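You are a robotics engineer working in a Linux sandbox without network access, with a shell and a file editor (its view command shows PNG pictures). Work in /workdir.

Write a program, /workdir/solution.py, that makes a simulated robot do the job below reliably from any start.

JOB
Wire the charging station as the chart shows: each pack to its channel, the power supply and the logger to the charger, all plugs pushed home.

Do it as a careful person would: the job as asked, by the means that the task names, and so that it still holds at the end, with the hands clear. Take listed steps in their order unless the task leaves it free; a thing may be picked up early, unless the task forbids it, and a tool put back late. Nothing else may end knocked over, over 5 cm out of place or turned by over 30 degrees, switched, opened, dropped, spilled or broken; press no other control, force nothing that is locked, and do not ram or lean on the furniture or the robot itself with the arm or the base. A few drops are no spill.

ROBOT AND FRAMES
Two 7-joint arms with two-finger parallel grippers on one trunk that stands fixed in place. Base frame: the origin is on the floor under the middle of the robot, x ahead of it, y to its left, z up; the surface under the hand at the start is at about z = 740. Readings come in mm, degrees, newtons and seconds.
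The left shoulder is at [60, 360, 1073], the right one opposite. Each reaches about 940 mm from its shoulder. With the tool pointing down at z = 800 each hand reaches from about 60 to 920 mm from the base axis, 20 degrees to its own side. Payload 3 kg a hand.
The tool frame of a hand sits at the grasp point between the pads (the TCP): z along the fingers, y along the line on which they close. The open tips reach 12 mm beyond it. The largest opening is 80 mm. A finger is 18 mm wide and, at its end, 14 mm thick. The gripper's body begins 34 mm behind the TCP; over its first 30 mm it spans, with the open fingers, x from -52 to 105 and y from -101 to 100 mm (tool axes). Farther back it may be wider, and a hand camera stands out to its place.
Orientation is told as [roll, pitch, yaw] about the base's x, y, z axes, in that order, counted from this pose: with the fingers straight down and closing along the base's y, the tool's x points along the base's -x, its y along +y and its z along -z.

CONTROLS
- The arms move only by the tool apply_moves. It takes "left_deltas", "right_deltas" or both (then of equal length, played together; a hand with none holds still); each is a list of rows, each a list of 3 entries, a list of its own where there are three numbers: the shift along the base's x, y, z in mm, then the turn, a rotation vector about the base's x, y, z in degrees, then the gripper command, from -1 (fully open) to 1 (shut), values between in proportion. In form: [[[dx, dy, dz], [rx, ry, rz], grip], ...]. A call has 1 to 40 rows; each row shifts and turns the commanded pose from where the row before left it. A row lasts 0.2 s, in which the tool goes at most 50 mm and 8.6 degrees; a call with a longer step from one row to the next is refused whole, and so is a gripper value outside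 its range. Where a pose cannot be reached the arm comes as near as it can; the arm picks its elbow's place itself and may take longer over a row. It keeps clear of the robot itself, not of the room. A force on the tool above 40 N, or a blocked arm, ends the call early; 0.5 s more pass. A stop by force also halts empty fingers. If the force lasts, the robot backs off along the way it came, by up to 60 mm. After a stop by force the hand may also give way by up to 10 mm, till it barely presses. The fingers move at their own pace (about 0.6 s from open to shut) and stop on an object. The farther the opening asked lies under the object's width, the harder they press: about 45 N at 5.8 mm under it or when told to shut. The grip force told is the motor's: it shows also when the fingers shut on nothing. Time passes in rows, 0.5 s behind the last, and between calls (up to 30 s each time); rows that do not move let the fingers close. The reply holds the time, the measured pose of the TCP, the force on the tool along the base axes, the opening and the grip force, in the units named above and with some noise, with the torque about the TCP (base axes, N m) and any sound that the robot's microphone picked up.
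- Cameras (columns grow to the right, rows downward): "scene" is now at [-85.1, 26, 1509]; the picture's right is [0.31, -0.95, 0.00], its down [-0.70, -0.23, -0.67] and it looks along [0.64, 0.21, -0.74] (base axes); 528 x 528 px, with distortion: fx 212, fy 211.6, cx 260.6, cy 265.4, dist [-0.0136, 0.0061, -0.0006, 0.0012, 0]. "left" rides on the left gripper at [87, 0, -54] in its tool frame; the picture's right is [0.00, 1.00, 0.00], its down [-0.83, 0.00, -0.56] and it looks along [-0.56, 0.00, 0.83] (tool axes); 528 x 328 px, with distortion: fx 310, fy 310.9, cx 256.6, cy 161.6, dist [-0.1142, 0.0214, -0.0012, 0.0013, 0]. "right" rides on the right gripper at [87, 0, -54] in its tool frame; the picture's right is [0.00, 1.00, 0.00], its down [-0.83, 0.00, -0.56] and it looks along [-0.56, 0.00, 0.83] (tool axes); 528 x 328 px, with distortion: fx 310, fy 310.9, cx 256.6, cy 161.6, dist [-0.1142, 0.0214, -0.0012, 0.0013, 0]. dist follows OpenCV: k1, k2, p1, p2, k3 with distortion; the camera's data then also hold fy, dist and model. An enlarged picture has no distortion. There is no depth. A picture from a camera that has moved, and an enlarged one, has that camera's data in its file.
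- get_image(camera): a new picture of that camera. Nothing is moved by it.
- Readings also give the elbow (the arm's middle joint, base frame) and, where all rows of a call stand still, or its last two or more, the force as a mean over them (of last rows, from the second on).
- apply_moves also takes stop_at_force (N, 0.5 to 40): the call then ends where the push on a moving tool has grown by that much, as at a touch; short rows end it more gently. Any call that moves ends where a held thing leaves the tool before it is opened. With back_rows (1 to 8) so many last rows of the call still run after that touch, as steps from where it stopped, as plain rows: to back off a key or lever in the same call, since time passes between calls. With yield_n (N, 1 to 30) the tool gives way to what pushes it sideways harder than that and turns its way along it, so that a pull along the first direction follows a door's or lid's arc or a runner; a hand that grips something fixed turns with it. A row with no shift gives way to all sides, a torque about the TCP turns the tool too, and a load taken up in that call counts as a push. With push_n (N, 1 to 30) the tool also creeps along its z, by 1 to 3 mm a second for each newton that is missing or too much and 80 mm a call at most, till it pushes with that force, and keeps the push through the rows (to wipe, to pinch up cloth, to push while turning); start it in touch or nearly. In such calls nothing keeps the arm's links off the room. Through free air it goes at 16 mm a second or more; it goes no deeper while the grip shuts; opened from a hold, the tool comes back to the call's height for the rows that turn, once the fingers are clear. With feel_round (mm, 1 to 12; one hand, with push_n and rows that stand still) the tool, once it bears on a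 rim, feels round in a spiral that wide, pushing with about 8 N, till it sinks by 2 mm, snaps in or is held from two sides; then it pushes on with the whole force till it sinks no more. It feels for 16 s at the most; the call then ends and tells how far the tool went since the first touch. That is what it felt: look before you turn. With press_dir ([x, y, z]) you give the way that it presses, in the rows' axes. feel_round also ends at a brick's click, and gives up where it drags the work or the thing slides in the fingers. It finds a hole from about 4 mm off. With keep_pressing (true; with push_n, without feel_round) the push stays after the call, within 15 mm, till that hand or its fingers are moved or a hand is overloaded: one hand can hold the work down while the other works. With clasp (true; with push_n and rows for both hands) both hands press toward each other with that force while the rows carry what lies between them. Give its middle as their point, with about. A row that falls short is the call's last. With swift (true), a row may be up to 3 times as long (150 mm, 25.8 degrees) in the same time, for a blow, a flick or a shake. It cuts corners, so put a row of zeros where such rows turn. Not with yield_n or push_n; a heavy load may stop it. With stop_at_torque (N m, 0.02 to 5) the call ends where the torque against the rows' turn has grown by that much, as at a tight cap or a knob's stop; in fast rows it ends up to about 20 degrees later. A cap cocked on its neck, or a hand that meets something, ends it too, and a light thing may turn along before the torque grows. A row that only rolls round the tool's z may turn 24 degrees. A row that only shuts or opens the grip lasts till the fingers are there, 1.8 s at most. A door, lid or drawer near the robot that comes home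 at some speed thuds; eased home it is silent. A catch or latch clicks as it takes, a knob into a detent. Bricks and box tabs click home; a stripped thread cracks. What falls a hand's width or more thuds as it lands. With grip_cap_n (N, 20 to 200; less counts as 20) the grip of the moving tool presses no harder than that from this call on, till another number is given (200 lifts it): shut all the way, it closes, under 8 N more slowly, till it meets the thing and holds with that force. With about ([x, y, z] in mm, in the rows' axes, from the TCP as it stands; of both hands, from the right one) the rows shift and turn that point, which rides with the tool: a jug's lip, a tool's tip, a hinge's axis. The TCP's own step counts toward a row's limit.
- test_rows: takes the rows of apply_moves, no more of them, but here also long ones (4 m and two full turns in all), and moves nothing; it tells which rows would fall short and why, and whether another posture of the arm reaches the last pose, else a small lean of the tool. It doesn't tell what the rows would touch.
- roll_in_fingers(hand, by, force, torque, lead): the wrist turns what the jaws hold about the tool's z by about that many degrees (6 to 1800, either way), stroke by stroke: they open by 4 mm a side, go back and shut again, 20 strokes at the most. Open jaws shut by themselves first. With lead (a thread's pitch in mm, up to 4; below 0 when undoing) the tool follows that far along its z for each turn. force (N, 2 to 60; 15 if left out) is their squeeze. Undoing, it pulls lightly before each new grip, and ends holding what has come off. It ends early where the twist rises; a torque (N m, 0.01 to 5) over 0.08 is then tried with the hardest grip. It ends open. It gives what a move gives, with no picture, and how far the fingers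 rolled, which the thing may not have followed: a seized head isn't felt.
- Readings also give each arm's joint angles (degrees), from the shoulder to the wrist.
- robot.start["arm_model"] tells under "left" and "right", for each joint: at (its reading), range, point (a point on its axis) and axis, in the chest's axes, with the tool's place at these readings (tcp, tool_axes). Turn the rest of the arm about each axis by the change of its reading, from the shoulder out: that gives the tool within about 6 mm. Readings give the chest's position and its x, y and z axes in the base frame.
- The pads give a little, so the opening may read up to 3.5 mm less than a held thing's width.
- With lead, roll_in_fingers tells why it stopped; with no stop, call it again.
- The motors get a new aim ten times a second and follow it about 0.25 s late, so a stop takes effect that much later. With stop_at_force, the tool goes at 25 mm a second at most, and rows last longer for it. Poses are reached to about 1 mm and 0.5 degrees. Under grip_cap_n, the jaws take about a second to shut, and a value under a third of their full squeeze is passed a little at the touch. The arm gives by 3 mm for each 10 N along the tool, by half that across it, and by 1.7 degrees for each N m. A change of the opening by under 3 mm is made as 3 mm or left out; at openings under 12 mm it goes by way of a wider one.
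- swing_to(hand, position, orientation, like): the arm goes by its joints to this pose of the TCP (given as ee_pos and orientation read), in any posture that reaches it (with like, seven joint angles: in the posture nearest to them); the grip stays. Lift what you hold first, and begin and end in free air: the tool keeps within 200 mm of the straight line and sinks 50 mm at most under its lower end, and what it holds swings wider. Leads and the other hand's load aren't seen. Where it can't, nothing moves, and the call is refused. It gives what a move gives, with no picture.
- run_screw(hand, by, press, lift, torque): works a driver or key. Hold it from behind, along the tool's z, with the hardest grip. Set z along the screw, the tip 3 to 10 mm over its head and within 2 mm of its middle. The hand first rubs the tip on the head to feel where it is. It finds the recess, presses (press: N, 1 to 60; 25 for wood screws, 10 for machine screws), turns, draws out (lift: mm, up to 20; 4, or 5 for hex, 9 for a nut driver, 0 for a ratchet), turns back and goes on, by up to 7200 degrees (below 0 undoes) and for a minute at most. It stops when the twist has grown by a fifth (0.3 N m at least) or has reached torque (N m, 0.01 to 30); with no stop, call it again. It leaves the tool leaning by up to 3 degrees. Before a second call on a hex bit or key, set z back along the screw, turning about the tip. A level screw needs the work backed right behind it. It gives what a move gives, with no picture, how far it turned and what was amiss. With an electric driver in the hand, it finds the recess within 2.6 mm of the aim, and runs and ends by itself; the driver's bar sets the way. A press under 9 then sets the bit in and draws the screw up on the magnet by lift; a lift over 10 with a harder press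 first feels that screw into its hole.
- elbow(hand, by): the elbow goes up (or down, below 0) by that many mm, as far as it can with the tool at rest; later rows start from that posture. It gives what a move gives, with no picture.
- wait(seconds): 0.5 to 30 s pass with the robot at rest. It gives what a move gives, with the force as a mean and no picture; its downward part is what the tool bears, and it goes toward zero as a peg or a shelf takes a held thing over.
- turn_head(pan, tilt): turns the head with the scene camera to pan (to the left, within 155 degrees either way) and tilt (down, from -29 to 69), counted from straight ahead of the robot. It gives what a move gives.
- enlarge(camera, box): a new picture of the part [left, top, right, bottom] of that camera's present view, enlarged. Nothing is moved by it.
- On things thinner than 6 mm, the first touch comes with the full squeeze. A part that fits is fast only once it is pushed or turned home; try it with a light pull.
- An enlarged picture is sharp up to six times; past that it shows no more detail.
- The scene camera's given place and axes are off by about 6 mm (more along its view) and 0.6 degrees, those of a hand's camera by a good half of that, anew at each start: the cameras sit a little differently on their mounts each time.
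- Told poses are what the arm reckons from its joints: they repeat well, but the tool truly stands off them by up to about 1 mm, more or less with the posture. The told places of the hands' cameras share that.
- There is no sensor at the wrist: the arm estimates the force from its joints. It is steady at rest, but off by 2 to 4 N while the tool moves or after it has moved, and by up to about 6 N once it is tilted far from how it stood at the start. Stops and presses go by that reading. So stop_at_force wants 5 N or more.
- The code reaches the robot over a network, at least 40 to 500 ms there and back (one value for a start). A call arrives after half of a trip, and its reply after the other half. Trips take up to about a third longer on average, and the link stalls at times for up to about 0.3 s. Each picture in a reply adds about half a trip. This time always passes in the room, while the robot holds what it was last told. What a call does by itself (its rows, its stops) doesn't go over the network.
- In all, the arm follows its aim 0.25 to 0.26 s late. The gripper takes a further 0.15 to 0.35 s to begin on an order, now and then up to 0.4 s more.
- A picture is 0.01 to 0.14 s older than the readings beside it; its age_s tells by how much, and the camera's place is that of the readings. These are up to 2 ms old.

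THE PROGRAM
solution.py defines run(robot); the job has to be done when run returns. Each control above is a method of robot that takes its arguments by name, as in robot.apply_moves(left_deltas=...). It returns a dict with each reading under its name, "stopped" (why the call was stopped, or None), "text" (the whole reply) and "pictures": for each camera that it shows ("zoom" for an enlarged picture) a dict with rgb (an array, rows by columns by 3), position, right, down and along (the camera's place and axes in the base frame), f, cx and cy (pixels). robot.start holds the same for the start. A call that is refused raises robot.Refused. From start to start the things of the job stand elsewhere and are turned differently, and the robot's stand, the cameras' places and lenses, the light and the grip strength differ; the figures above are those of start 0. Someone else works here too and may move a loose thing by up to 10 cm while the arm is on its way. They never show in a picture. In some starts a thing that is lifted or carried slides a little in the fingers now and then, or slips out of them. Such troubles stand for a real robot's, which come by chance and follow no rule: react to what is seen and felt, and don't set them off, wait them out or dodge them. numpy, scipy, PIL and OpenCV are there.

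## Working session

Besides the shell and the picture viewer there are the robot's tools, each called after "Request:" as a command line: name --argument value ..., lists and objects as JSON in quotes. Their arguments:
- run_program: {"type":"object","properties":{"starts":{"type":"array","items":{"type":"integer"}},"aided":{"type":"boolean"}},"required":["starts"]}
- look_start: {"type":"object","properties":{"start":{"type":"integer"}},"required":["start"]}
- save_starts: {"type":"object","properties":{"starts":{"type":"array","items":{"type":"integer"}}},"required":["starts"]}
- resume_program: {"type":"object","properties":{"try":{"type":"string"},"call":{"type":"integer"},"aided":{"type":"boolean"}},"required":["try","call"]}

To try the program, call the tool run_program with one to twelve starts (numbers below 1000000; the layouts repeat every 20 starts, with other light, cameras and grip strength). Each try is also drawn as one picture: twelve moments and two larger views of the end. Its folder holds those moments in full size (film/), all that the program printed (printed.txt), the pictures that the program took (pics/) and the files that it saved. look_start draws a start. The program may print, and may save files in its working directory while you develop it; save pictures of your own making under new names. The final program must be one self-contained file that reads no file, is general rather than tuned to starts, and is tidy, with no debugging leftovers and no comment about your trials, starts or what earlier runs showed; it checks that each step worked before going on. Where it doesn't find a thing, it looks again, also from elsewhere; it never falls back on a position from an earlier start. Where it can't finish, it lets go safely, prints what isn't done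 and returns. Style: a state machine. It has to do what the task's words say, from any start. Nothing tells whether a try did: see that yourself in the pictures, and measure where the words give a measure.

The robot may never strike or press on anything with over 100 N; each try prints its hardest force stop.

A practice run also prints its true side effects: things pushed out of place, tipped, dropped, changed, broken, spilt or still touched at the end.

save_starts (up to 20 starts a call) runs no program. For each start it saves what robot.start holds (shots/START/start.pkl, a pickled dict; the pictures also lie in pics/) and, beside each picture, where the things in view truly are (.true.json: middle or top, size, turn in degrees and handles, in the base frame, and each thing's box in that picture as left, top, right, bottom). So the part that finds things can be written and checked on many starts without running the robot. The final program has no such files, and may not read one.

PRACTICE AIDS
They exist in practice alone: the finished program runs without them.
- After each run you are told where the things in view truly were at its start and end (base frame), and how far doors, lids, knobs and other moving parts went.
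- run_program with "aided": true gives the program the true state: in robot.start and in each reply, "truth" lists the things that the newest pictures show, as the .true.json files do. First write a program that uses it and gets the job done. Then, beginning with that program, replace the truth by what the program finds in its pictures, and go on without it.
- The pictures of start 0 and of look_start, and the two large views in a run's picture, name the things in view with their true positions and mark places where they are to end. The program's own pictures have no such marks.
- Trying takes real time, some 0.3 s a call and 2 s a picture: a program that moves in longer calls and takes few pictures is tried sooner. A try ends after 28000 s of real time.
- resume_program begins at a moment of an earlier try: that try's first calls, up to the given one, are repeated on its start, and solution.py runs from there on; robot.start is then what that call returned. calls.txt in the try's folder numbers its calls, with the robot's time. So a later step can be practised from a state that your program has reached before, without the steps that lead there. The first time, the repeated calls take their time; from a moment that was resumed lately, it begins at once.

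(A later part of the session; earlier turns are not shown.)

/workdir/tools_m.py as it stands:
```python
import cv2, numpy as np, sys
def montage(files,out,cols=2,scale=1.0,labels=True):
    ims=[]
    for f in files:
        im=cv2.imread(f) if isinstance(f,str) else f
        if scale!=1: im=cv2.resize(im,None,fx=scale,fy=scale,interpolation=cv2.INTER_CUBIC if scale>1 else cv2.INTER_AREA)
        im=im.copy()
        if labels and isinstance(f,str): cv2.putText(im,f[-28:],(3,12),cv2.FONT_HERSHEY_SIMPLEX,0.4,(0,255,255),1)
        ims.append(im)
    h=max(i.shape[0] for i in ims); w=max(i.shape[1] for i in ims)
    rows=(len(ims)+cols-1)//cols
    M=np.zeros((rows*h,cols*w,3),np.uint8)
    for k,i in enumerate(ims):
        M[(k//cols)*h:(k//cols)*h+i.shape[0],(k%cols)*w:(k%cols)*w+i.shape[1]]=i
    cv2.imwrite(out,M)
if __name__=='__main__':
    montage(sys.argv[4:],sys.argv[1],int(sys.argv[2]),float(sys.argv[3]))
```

View /workdir/tmp/m.png

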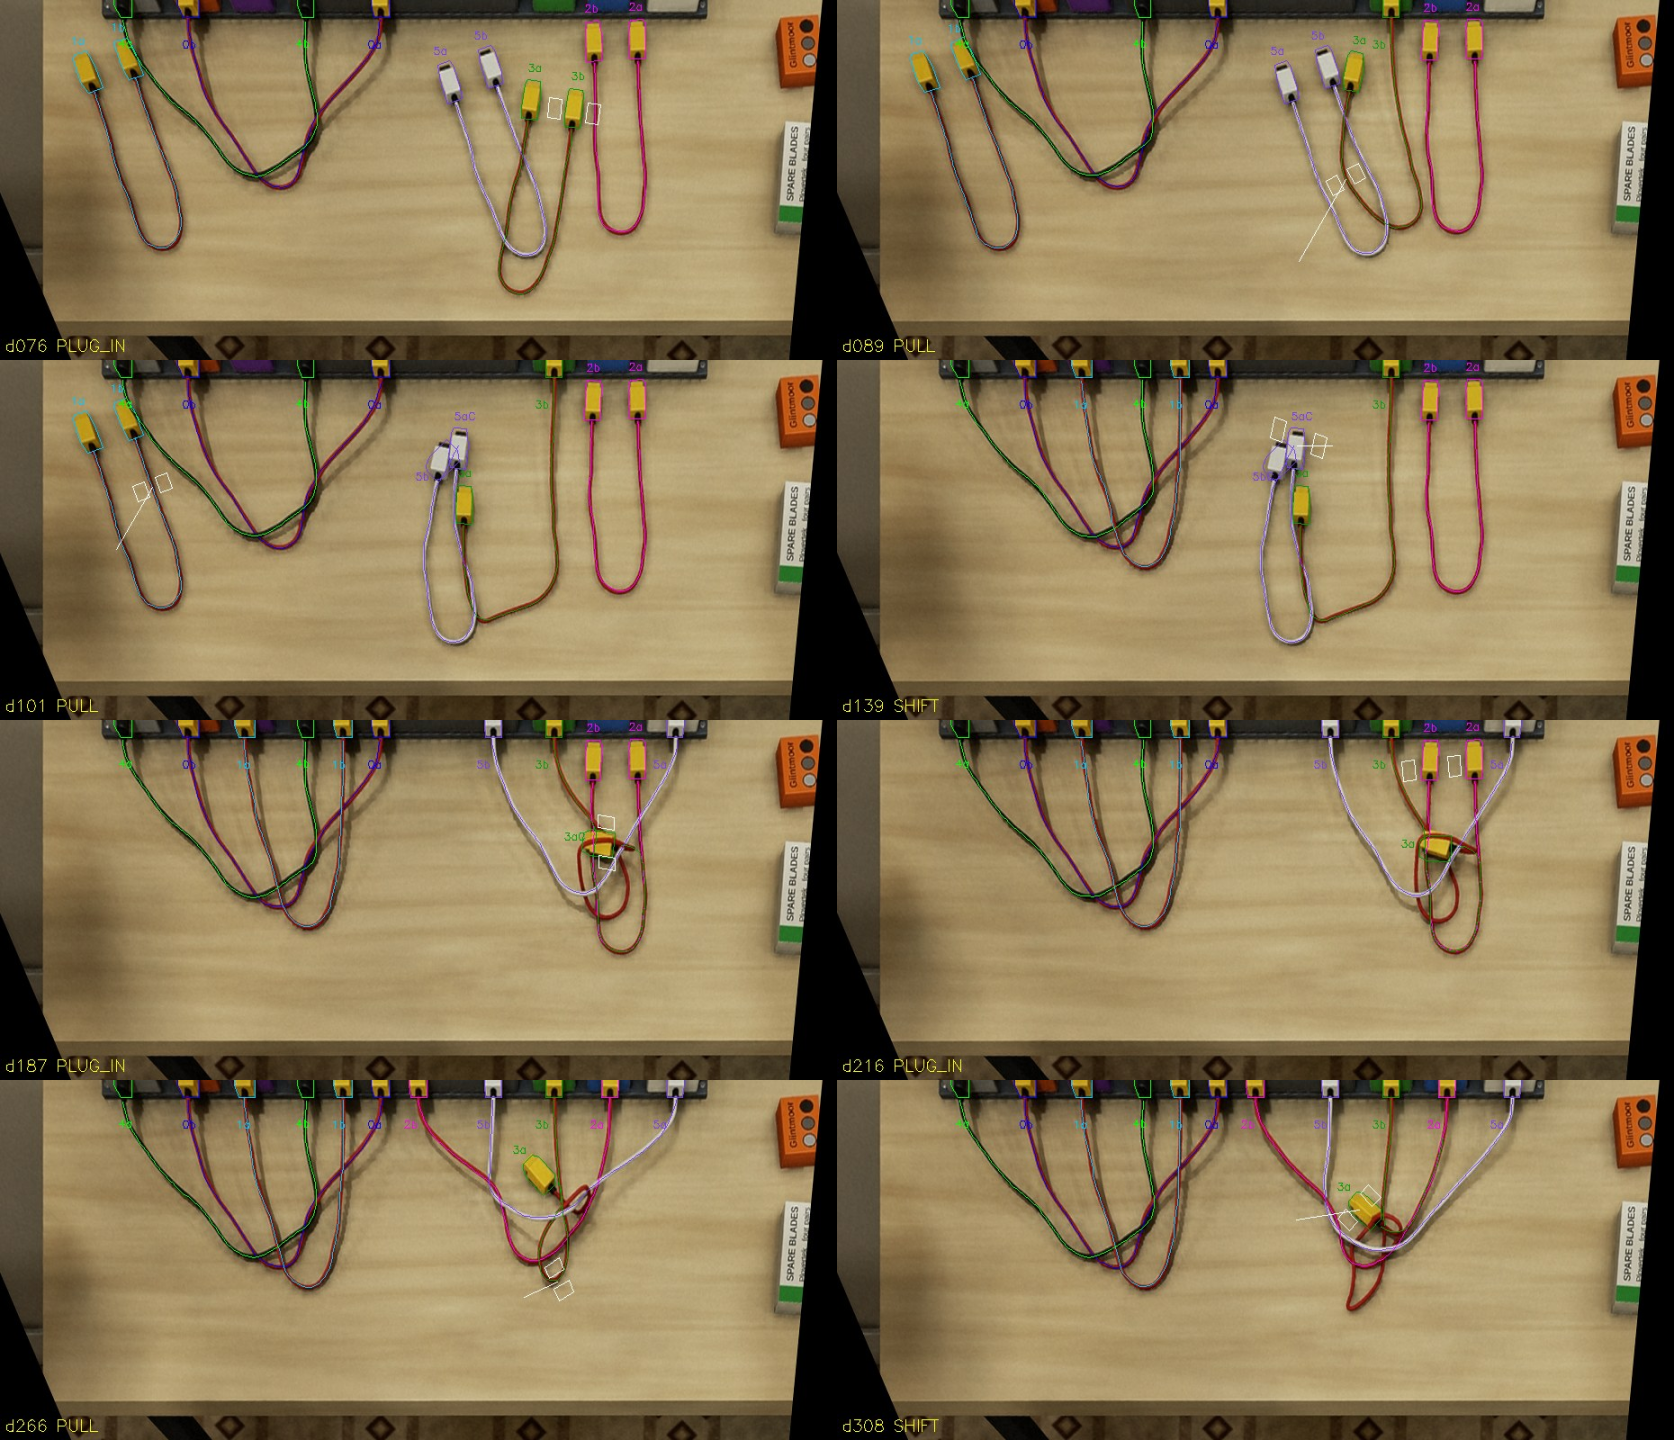

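```bash
cd /workdir && awk '/CHOOSE @c266/,/CHOOSE @c320/' runs/013_start40/log.txt | cut -c1-220; awk '/CHOOSE @c76/,/CHOOSE @c101/' runs/013_start40/log.txt | grep -E "rank|->"
```

```text
CHOOSE @c266
    rank 3a>7:2.2
    0a:S5 0b:S1 1a:S2 1b:S4 2a:S10 2b:S6 3a:(-88,-148,43) 3b:S9 4a:S0 4b:S3 5a:S11 5b:S8
    -> 3a yellow PULL goal 7 left cost 19.4 [-202.4 -168.6   14. ] yaw -66 tilt 12 open 13 [-219.3 -132.4   14. ]  
APPROACH @c266
   c267 t580.5 l n16 [-202.2 -167.9   75.8] y-66 p-12.0 w 13.0 F [0.4, 0.4, 3.1]   
PINCH @c268
   c269 t584.5 l n14 [-202.3 -169.    19.9] y-66 p-12.0 w 13.0 F [0.0, 0.4, 2.5] {'stop_at_force': 8}  
   c270 t586.4 l n12 [-202.1 -169.1   18.3] y-66 p-12.0 w 13.0 F [-1.3, 1.3, 5.0] {'stop_at_force': 6} stopped in row 6 (left hand): the force on the tool changed by as much as was asked; the c ["stopped in row 6 (left h
   c271 t587.9 l n2 [-202.2 -169.    18.5] y-66 p-12.0 w 0.0 F [-0.9, 0.8, 3.8]   
PINCH: the fingers did not get a clean hold of the yellow lead
RECOVER @c271
   c272 t589.4 l n2 [-202.  -168.9   18.2] y-66 p-12.0 w 23.8 F [-0.6, 0.6, 6.1]   
   c273 t593.7 l n17 [-290.5  395.8  291.1] y-0 p-0.0 w 24.0 F [2.1, 0.5, 1.3]   
SURVEY @c273
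CHOOSE @c275
    rank 3a>7:8.4
    0a:S5 0b:S1 1a:S2 1b:S4 2a:S10 2b:S6 3a:(-88,-172,57)C 3b:S9 4a:S0 4b:S3 5a:S11 5b:S8
    -> 3a yellow PULL goal 7 left cost 20.8 [-195.1 -144.4   12.4] yaw 8 tilt -0 open 13 [-245.4 -177.1   12.4]  
APPROACH @c275
   c276 t600.7 l n16 [-195.6 -145.3   74.7] y8 p0.2 w 13.0 F [-0.1, -0.5, 2.2]   
PINCH @c277
   c278 t604.6 l n14 [-195.  -141.1   18.8] y8 p-0.3 w 13.0 F [0.4, 1.3, 3.2] {'stop_at_force': 8}  
   c279 t606.5 l n13 [-194.9 -141.2   16.9] y8 p-0.3 w 13.0 F [-0.1, -0.3, 2.7] {'stop_at_force': 6} stopped in row 6 (left hand): the force on the tool changed by as much as was asked; the c ["stopped in row 6 (left han
   c280 t608.4 l n2 [-195.5 -141.5   16.9] y8 p-0.0 w 2.7 F [-0.6, -1.6, 4.6]   
PULL @c280
   c281 t609.7 l n3 [-195.7 -141.4   18.9] y8 p-0.0 w 2.7 F [1.2, -1.2, -0.7]   
   c282 t618.5 l n40 [-241.7 -173.    20.8] y5 p-0.2 w 2.5 F [1.7, 1.8, 1.7] {'stop_at_force': 6}  
   c283 t620.0 l n4 [-245.9 -176.    20.1] y4 p-0.0 w 2.5 F [1.8, 2.0, 1.8] {'stop_at_force': 6}  
   c284 t621.4 l n2 [-245.9 -175.9   20. ] y4 p-0.0 w 12.6 F [0.2, 0.7, 2.4]   
SURVEY @c284
   c285 t625.7 l n17 [-290.6  395.2  291. ] y0 p-0.2 w 12.6 F [-0.3, -0.7, 1.8]   
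CHOOSE @c287
    rank 3a>7:6.1
    0a:S5 0b:S1 1a:S2 1b:S4 2a:S10 2b:S6 3a:(-92,-181,52)! 3b:S9! 4a:S0 4b:S3 5a:S11 5b:S8
    -> 3a yellow PLUG_IN goal 7 left cost 10.3 [ -98.8 -189.6   14.9] yaw 60 tilt 15 open 26  SLIDE 
APPROACH @c287
   c288 t632.7 l n17 [ -99.  -190.5   75.9] y60 p-14.7 w 25.6 F [-0.1, 1.7, 0.4]   
    near yellow [ -93.1 -176.4] 47 shift [-1.   4.5] -5 q 0.63
TAKE @c289
   c290 t636.9 l n15 [-100.1 -184.4   16.2] y55 p-15.2 w 25.6 F [0.5, -0.4, 2.8] {'stop_at_force': 8}  
   c291 t638.5 l n2 [-100.3 -184.5   16.1] y55 p-15.2 w 11.2 F [-0.1, -0.3, 2.4]   
   c292 t641.0 l n9 [-120.2 -209.5   19.9] y55 p-15.2 w 11.2 F [0.1, -0.5, 3.1] {'stop_at_force': 10}  
LAY_DOWN @c292
   c293 t644.1 l n12 [-150.8  -69.5   62.3] y0 p-15.1 w 11.2 F [-0.1, 1.7, 2.8]   
   c294 t646.8 l n10 [-150.6  -71.    19.7] y-0 p-14.8 w 11.2 F [0.5, 0.3, 5.0] {'stop_at_force': 8}  
   c295 t648.1 l n2 [-150.6  -70.2   19.2] y-0 p-14.9 w 21.1 F [1.1, 2.0, 6.9]   
SURVEY @c295
   c296 t652.0 l n15 [-290.3  395.3  288.1] y-0 p0.1 w 21.3 F [-0.2, 0.3, 2.7]   
CHOOSE @c298
    rank 3a>7:10.3
    0a:S5 0b:S1 1a:S2 1b:S4 2a:S10 2b:S6 3a:(-146,-147,96)! 3b:S9! 4a:S0 4b:S3 5a:S11 5b:S8
    -> 3a yellow SHIFT goal 7 left cost 12.6 [-145.5 -151.6   17. ] yaw 96 tilt 5 open 29 [-115. -130.   17.]  
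APPROACH @c298
   c299 t659.8 l n16 [-144.8 -152.    76.5] y96 p-5.0 w 29.2 F [0.7, 1.0, 0.3]   
    near yellow [-145.6 -143.9] 92 shift [0.5 2.8] -4 q 0.80
TAKE @c300
   c301 t664.4 l n14 [-145.7 -149.7   17.6] y92 p-5.0 w 29.2 F [0.3, 1.5, 4.0] {'stop_at_force': 8}  
   c302 t665.9 l n2 [-146.  -149.9   17.3] y92 p-5.0 w 16.1 F [-1.0, -0.2, 4.4]   
LAY_DOWN @c302
   c303 t670.0 l n17 [-114.3 -129.7   62. ] y0 p-4.9 w 16.1 F [0.4, -0.1, 1.2]   
   c304 t672.7 l n10 [-115.3 -130.1   18.5] y-0 p-5.1 w 16.1 F [1.8, 0.9, 3.2] {'stop_at_force': 8}  
   c305 t674.2 l n2 [-115.3 -130.1   18.5] y-0 p-5.1 w 26.1 F [1.9, 1.3, 2.8]   
SURVEY @c305
   c306 t678.4 l n17 [-290.1  395.   291.4] y-0 p-0.3 w 25.9 F [0.5, -0.3, 0.4]   
CHOOSE @c308
    rank 3a>7:2.2
    0a:S5 0b:S1 1a:S2 1b:S4 2a:S10 2b:S6 3a:(-127,-135,47)! 3b:S9! 4a:S0 4b:S3 5a:S11 5b:S8
    -> 3a yellow SHIFT goal 7 left cost 16.7 [-122.3 -130.3   13.7] yaw 47 tilt 5 open 23 [-133.   -60.    13.7]  
APPROACH @c308
   c309 t685.1 l n16 [-122.7 -130.2   75.5] y47 p-4.8 w 22.9 F [-0.1, 1.2, 1.7]   
    near yellow [-127.1 -133.9] 46 shift [0.  1.5] -1 q 0.89
TAKE @c310
   c311 t689.2 l n15 [-121.3 -128.8   13.9] y46 p-4.8 w 22.9 F [1.3, 0.4, 2.3] {'stop_at_force': 8}  
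   c312 t690.4 l n2 [-121.2 -128.8   14.6] y46 p-4.8 w 16.1 F [0.8, 1.8, 3.5]  stopped in row 1 (left hand): the force on the tool passed its limit at 40 N (the readings ['stops so far: 1, the hardest at 40 N', 'stopped 
LAY_DOWN @c312
   c313 t693.3 l n11 [-133.5  -60.4   61.9] y0 p-5.0 w 16.1 F [1.0, -0.8, 0.5]   ['stops so far: 1, the hardest at 40 N']
   c314 t696.3 l n11 [-132.1  -60.6   20.1] y-0 p-5.1 w 16.1 F [-0.4, 0.1, 3.5] {'stop_at_force': 8} stopped in row 11 (left hand): the force on the tool changed by as much as was asked; the  ['stops so far: 1, the harde
   c315 t697.7 l n2 [-131.7  -60.2   19.9] y-0 p-5.1 w 25.9 F [0.9, 0.6, 3.8]   ['stops so far: 1, the hardest at 40 N']
SURVEY @c315
   c316 t701.4 l n15 [-290.9  394.7  289. ] y-0 p-0.3 w 26.1 F [-0.1, 0.7, 1.7]   ['stops so far: 1, the hardest at 40 N']
CHOOSE @c318
    rank 3a>7:22.1
    0a:S5 0b:S1 1a:S2 1b:S4 2a:S10 2b:S6 3a:(-131,-76,65)!C 3b:S9! 4a:S0 4b:S3 5a:S11 5b:S8
SURVEY @c318
CHOOSE @c320
    rank 1b>4:47.8 3b>9:47.8 5b>11:54.4 3a>7:54.8 1a>2:55.0 2b>6:55.7
    -> 3b yellow PLUG_IN goal 9 left cost 2.6 [-110.3 -186.8   18.2] yaw -8 tilt 15 open 29   
    rank 3a>7:54.9 1b>4:57.3 5b>11:60.3 2b>6:61.1 1a>2:64.5 5a>8:65.4
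    -> 3a yellow PULL goal 7 left cost 10.8 [-177.6 -114.8   12.4] yaw 28 tilt -0 open 13 [-268.5  -62.3   12.4]  
```

```bash
cd /workdir && python3 show.py 013_41 148 161 187 213 229 245 270 357
```

```text
(no output)
```

View /workdir/tmp/m.png

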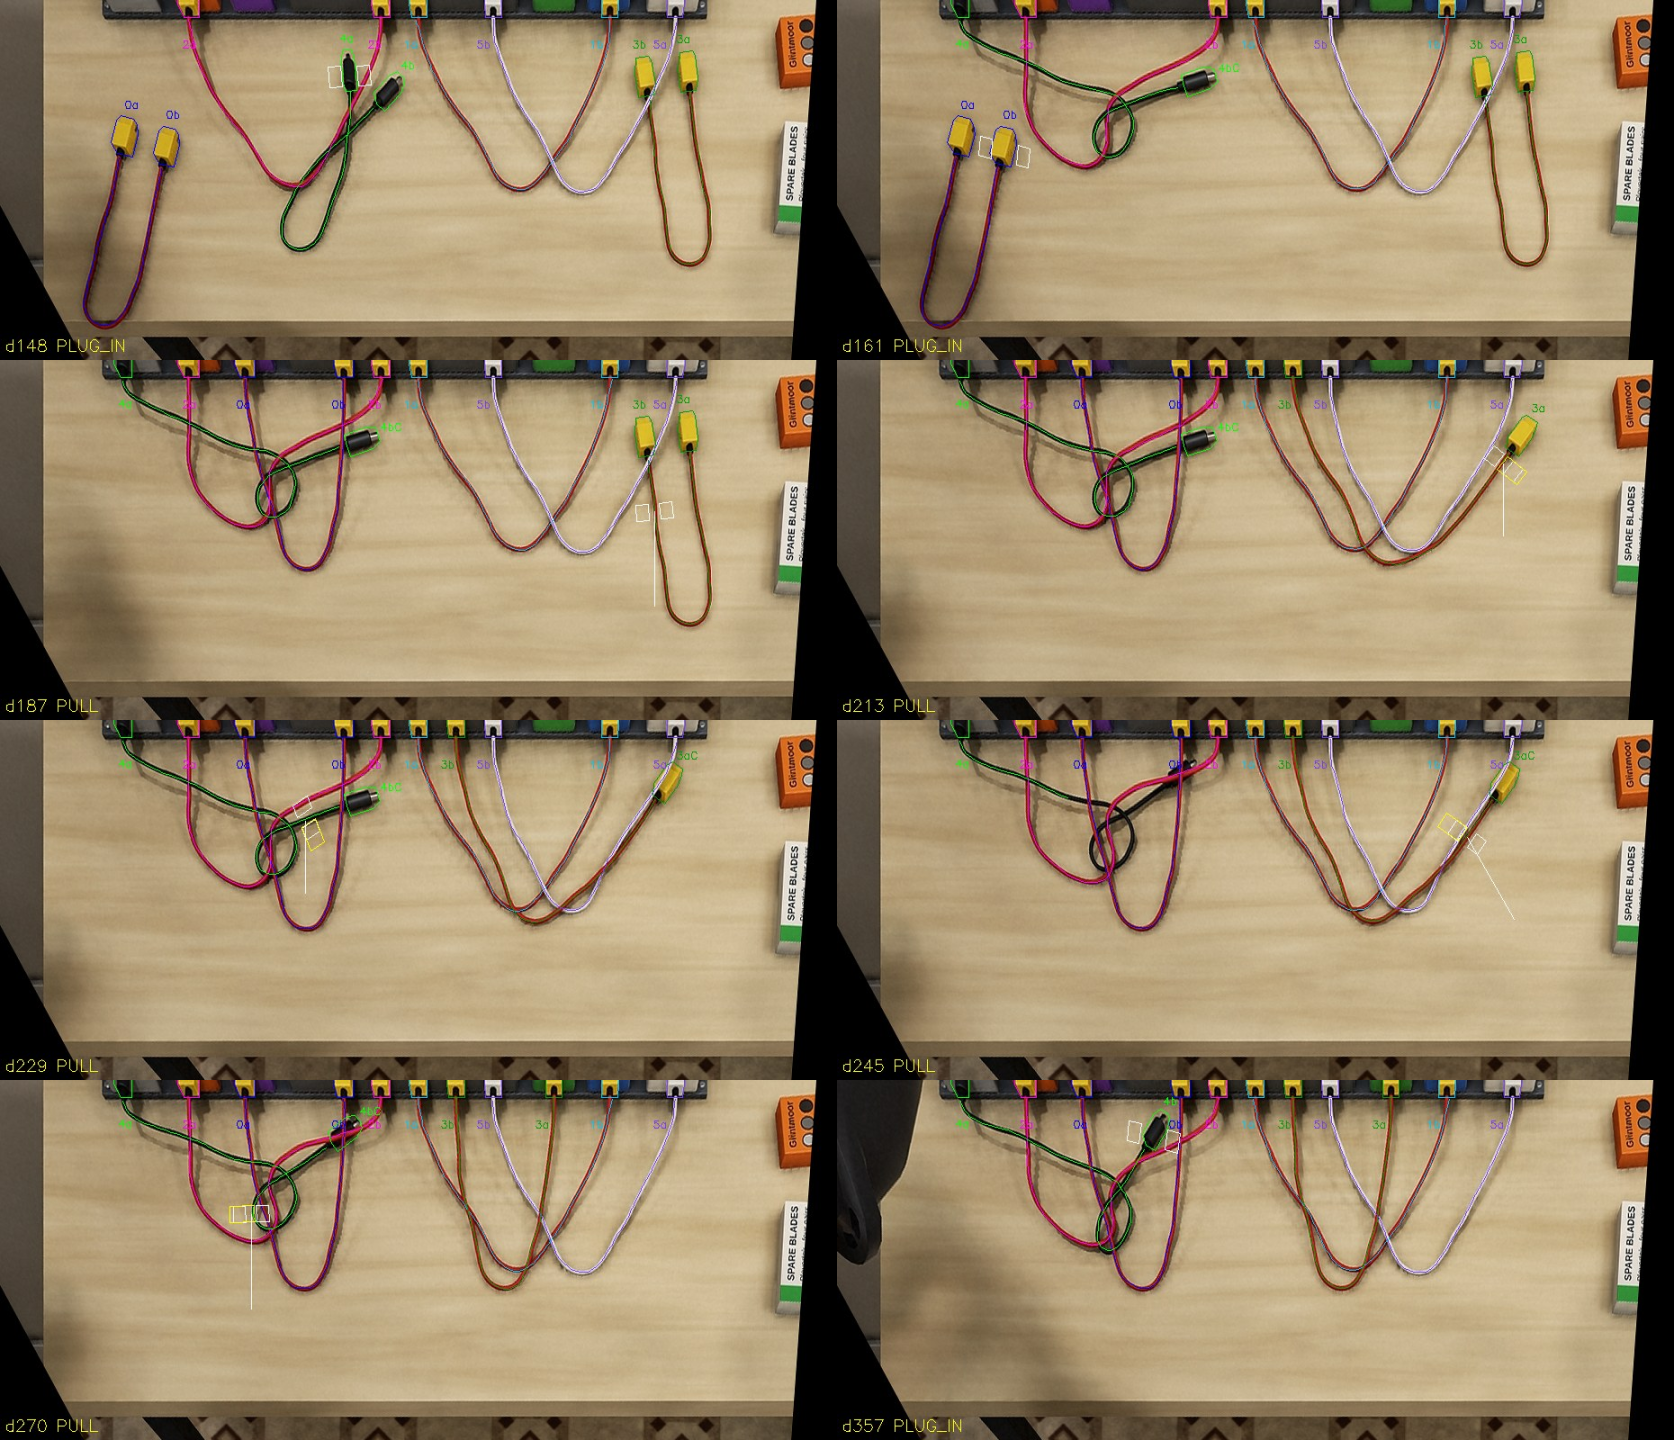

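```bash
cd /workdir && python3 show.py 013_44 8 64 90 116 180 253 287 445
```

```text
(no output)
```

View /workdir/tmp/m.png

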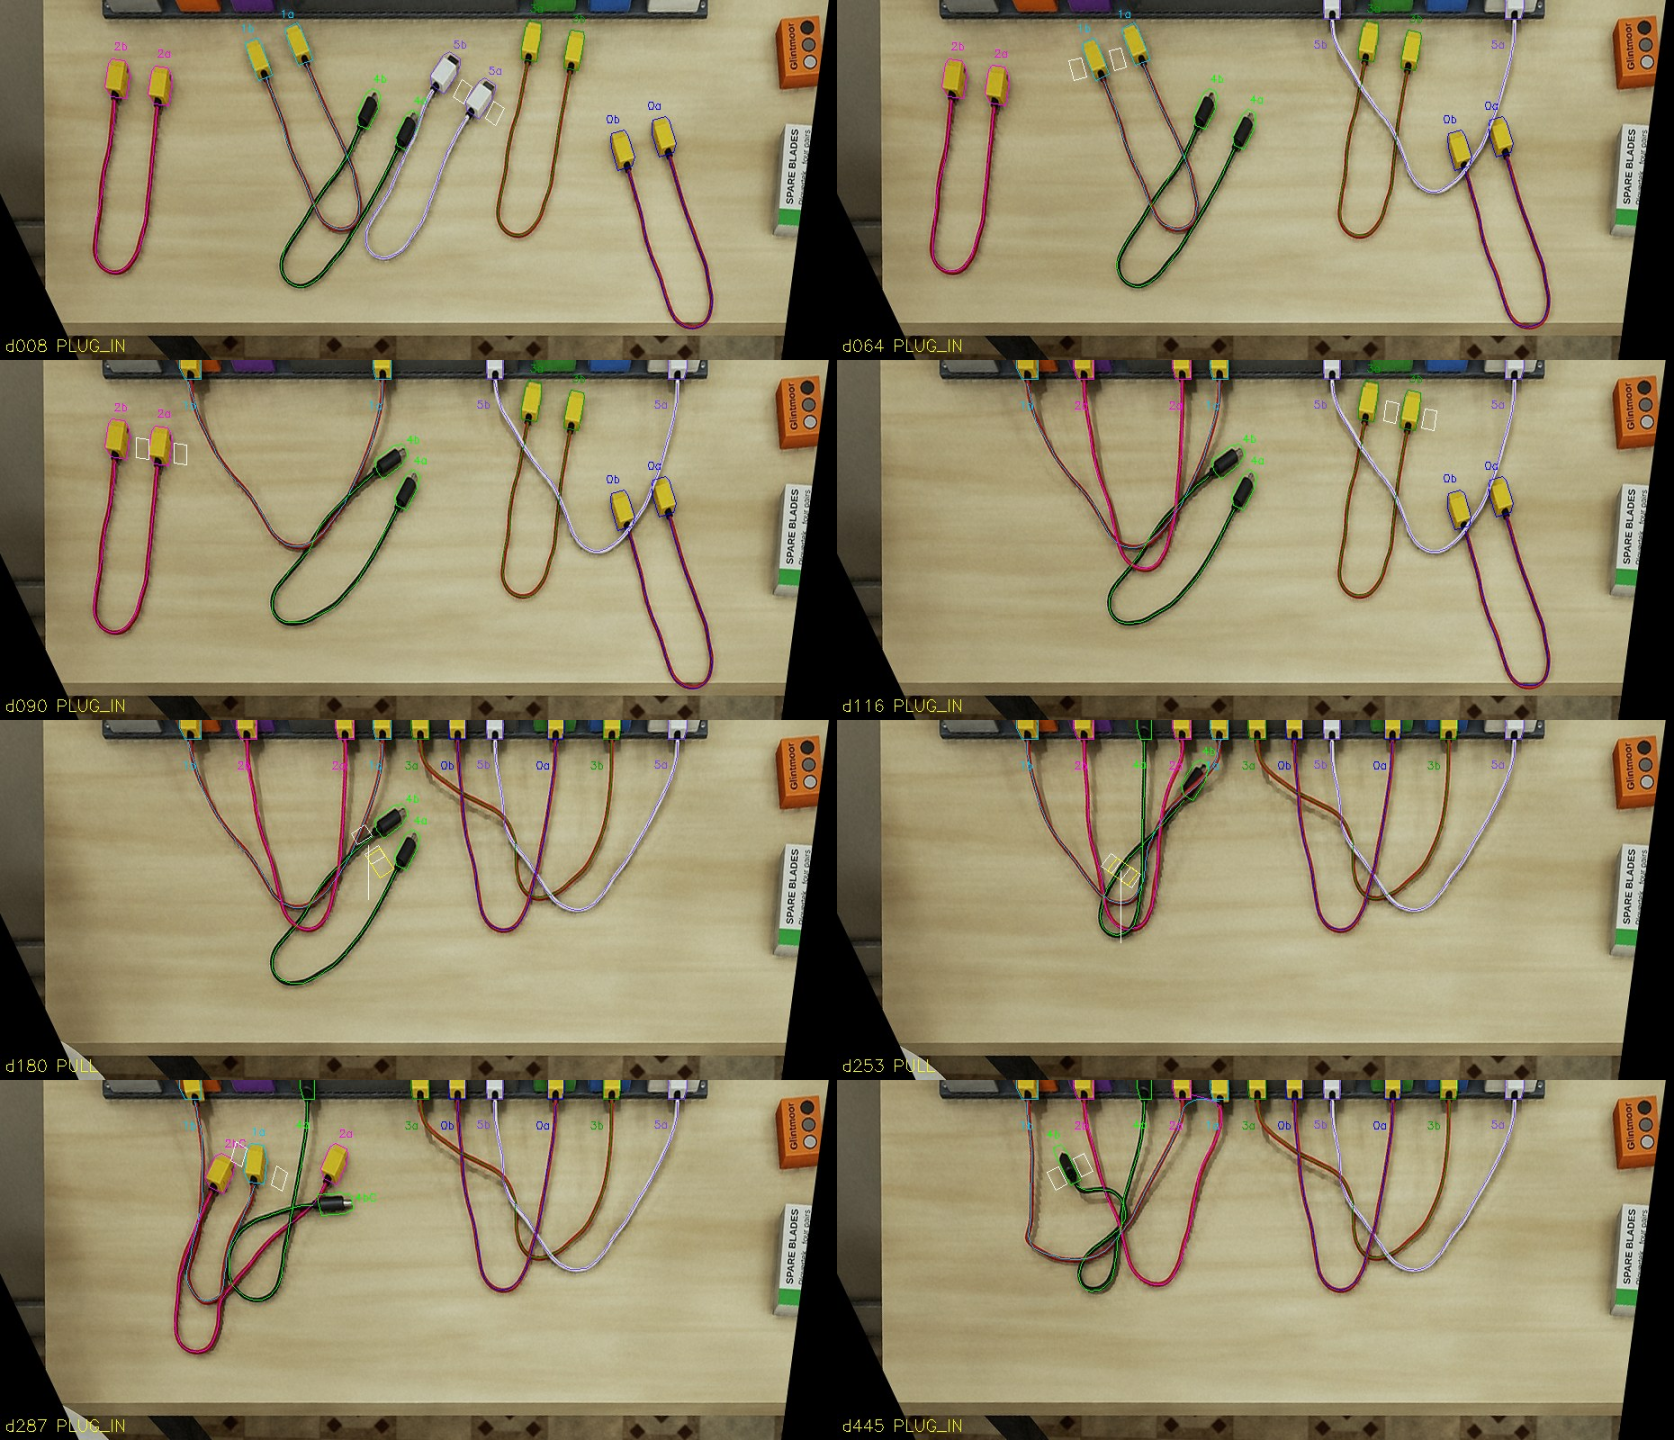

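View /workdir/runs/013_start44/film.png

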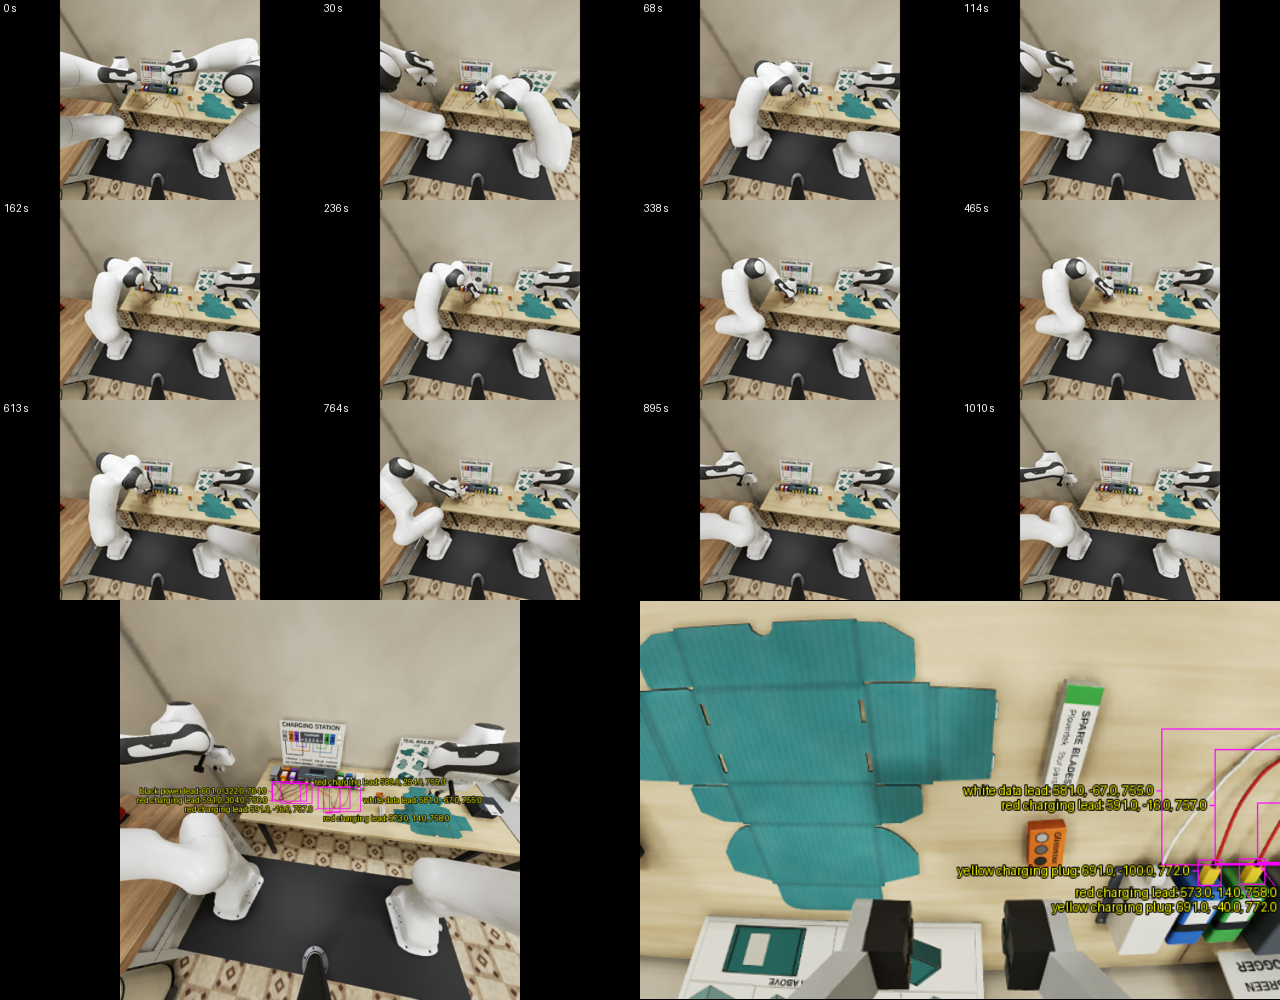

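```bash
cd /workdir && f(){ awk "/CHOOSE @c$2\$/,/CHOOSE @c$3\$/" runs/013_start$1/log.txt | grep -vE "^(SURVEY|RECOVER|APPROACH @|PINCH @|PULL @|TAKE @)|0a:" | sed -E "s/stopped in row ([0-9]+) \(\w+ hand\): the force on the tool/STOP\1/; s/changed by as much as was asked; the c//; s/\[.stopped in.*heard/ heard/; s/\[.stopped in.*//; s/\['stops so far[^]]*N'\]//; s/stop_at_force/saf/" | cut -c1-170; }; f 44 253 266; f 44 351 363; f 47 77 88; f 41 213 224; grep -A3 -E "CHOOSE @c(148|161|174)$" runs/013_start41/log.txt | cut -c1-200
```

```text
CHOOSE @c253
    rank 4b>0:21.6
    -> 4b black PULL goal 0 left cost 34.4 [-145.4  135.2   12.4] yaw -35 tilt -0 open 13 [-225.4  135.2   12.4]  ENTRY [-1.1 -1.6 -0. ]
   c254 t479.8 l n11 [-146.3  134.6   75. ] y-35 p-0.0 w 12.8 F [0.7, 0.1, -0.9]   
   c256 t481.3 l n2 [-145.6  135.3   75.2] y-35 p0.1 w 0.0 F [1.0, -0.1, -1.2]   
   c257 t485.1 l n16 [-145.5  135.1   17.7] y-35 p-0.3 w 0.0 F [0.2, 1.7, -0.2] {'saf': 8}  
   c258 t486.4 l n2 [-145.5  135.1   17.7] y-35 p-0.3 w 12.8 F [0.3, 1.7, -0.2]   
   c259 t488.6 l n12 [-145.6  134.9   12.6] y-35 p0.1 w 12.8 F [0.1, 3.1, 1.1] {'saf': 6} STOP8  
   c260 t490.0 l n2 [-145.6  134.8   12.5] y-35 p0.1 w 2.8 F [0.2, 2.7, 0.8]   
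   c261 t491.1 l n3 [-145.7  134.8   15.3] y-35 p0.1 w 2.8 F [2.2, 2.1, 0.6]   
   c262 t497.9 l n40 [-182.9  135.1   20.7] y-27 p-0.1 w 2.4 F [5.3, 1.1, -0.3] {'saf': 6} STOP31 changed by as much as was asked; the  
   c263 t499.5 l n2 [-181.9  135.3   21. ] y-27 p-0.0 w 10.4 F [6.3, 0.7, -0.2]   
   c264 t503.2 l n12 [-242.3  444.9  289.2] y0 p-0.1 w 12.4 F [1.3, 2.0, -2.8]   ['heard: pop, pop, pop']
CHOOSE @c266
CHOOSE @c351
    rank 2b>2:34.5 4b>0:36.6
    -> 2b yellow PULL goal 2 left cost 20.8 [-149.   177.1   12.4] yaw 1 tilt -0 open 17 [-239.9  229.6   12.4]  
   c352 t676.8 l n10 [-148.9  177.    75.8] y2 p-0.1 w 16.8 F [1.3, 3.2, 0.2]   
   c354 t680.2 l n14 [-149.3  175.8   17.8] y2 p-0.1 w 16.8 F [2.1, 3.3, 0.0] {'saf': 8}  
   c355 t682.3 l n12 [-149.3  175.9   12.5] y2 p-0.1 w 16.8 F [2.5, 3.5, -0.3] {'saf': 6} STOP8 passed its limit at 40 N (the readings ['stops so far: 1, the hardest at 4
   c356 t683.7 l n2 [-149.2  176.    12.5] y2 p-0.1 w 2.4 F [3.0, 3.7, -0.2]   
   c357 t684.9 l n3 [-149.2  175.9   15.3] y2 p-0.1 w 2.4 F [3.2, 2.2, -0.5]   
   c358 t693.5 l n40 [-199.4  203.9   20.1] y1 p-0.1 w 2.4 F [2.0, 0.3, -1.5] {'saf': 6}  ['heard: pop', 'stops so far: 1, the hardest at 40 N']
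   c359 t699.2 l n31 [-231.8  222.9   20.8] y1 p-0.2 w 2.4 F [6.6, -0.2, -1.4] {'saf': 6} STOP26 changed by as much as was asked; the  ['stops so far: 1, the hardest at 4
   c360 t700.6 l n2 [-232.1  223.3   20.1] y1 p-0.2 w 13.6 F [4.4, 1.7, -0.9]   
   c361 t703.4 l n10 [-241.   445.3  290.8] y0 p-0.1 w 13.2 F [1.7, 1.7, -3.0]   ['heard: pop', 'stops so far: 1, the hardest at 40 N']
CHOOSE @c363
CHOOSE @c77
    rank 1b>9:65.7 2b>2:68.1 2a>4:69.5 4a>0:69.5 3b>6:73.3 0b>5:77.5
    -> 1b yellow PULL goal 9 right cost 8.7 [-151.  -167.4   12.4] yaw -54 tilt -0 open 13 [-241.9 -219.9   12.4]  
   c78 t143.9 r n12 [-151.3 -167.5   76.6] y-54 p0.2 w 13.1 F [-0.2, 0.4, -2.3]   
   c80 t147.9 r n14 [-152.4 -167.7   18.2] y-54 p-0.0 w 13.1 F [0.0, 2.6, -2.5] {'saf': 8}  
   c81 t150.6 r n12 [-151.5 -167.7   11.9] y-54 p0.1 w 13.1 F [-0.3, 1.0, -0.8] {'saf': 6} STOP9 changed by as much as was asked; the  
   c82 t152.0 r n2 [-151.5 -167.7   11.9] y-54 p0.1 w 2.4 F [-0.1, 1.0, -0.6]   
   c83 t153.3 r n3 [-151.7 -167.4   14.3] y-54 p0.1 w 2.4 F [0.7, 1.6, -1.5]   
   c84 t160.6 r n40 [-186.  -188.8   20.1] y-48 p0.3 w 2.3 F [3.6, 0.8, -2.7] {'saf': 6} STOP32 changed by as much as was asked; the 
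   c85 t162.1 r n2 [-184.7 -187.5   20.4] y-48 p0.3 w 11.6 F [6.0, 1.0, -1.2]   
   c86 t165.7 r n13 [-263.2 -545.5  287.6] y0 p-0.4 w 13.3 F [1.2, 0.6, -0.6]   ['heard: pop']
CHOOSE @c88
CHOOSE @c213
    rank 3a>9:30.8 4b>3:30.8
    -> 3a yellow PULL goal 9 right cost 11.6 [ -93.4 -290.7   12.4] yaw -39 tilt -0 open 13 [-173.4 -290.7   12.4]  ENTRY [-7.6 -9.3 -0. ]
   c214 t440.9 r n13 [ -94.4 -290.9   76.1] y-39 p-0.1 w 13.3 F [-0.9, 1.6, 0.5]   
   c216 t442.5 r n2 [ -94.5 -291.    75.9] y-39 p-0.1 w 0.0 F [-0.4, 1.2, 0.6]   
   c217 t446.9 r n19 [ -93.6 -290.8   18.1] y-39 p-0.2 w 0.0 F [-0.5, 0.1, 2.3] {'saf': 8}  
   c218 t448.3 r n2 [ -93.7 -290.5   18.4] y-39 p-0.0 w 12.9 F [-1.1, 1.5, 2.5]   
   c219 t450.4 r n13 [ -92.9 -290.2   17.2] y-39 p-0.1 w 12.9 F [-0.4, 0.4, 3.3] {'saf': 6} STOP7 changed by as much as was asked; the  
   c220 t451.8 r n2 [ -92.7 -290.1   16.7] y-39 p0.2 w 0.0 F [-0.1, 1.7, 1.7]   
PINCH: the fingers did not get a clean hold of the yellow lead
   c221 t453.0 r n2 [ -93.1 -290.4   16.8] y-39 p0.2 w 23.8 F [-1.3, 1.3, 1.6]   
   c222 t456.5 r n14 [-358.6 -597.   289.3] y0 p-0.0 w 24.1 F [0.3, 1.1, 0.8]   
CHOOSE @c224
CHOOSE @c148
    rank 3b>7:55.3 4a>0:55.3 0b>4:56.7 3a>9:63.2 4b>3:63.5 0a>2:64.8
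    0a:(-133,309,-14) 0b:(-145,262,-13) 1a:S6 1b:S10 2a:S1 2b:S5 3a:(-62,-312,7) 3b:(-67,-265,9) 4a:(-61,62,3) 4b:(-83,16,-42) 5a:S11 5b:S8
    -> 4a black PLUG_IN goal 0 left cost 1.3 [-68.7  61.2  14.9] yaw 3 tilt 15 open 18   
--
CHOOSE @c161
    rank 4b>3:48.8 3b>7:51.2 0b>4:53.0 3a>9:59.1 0a>2:61.0
    0a:(-133,309,-14) 0b:(-145,262,-14) 1a:S6 1b:S10 2a:S1 2b:S5 3a:(-62,-312,7) 3b:(-67,-265,9) 4a:S0 4b:(-73,46,-71)C 5a:S11 5b:S8
    -> 0b yellow PLUG_IN goal 4 left cost 0.0 [-152.8  264.3   14.9] yaw -14 tilt 15 open 29   
--
CHOOSE @c174
    rank 0a>2:45.6 4b>3:48.3 3b>7:50.4 3a>9:58.4
    0a:(-127,310,66) 0b:S4 1a:S6 1b:S10 2a:S1 2b:S5 3a:(-62,-312,7) 3b:(-67,-265,9) 4a:S0 4b:(-73,46,-72)C 5a:S11 5b:S8
    -> 0a yellow PLUG_IN goal 2 left cost 0.0 [-130.2  302.4   14.9] yaw 66 tilt 15 open 29   
```

```bash
cd /workdir && python3 show.py 013_47 50 77 88 95 && cp tmp/m.png tmp/m1.png && python3 show.py 013_44 300 351 363 411 && python3 tools_m.py tmp/m.png 1 1.0 tmp/m1.png tmp/m.png
```

```text
(no output)
```

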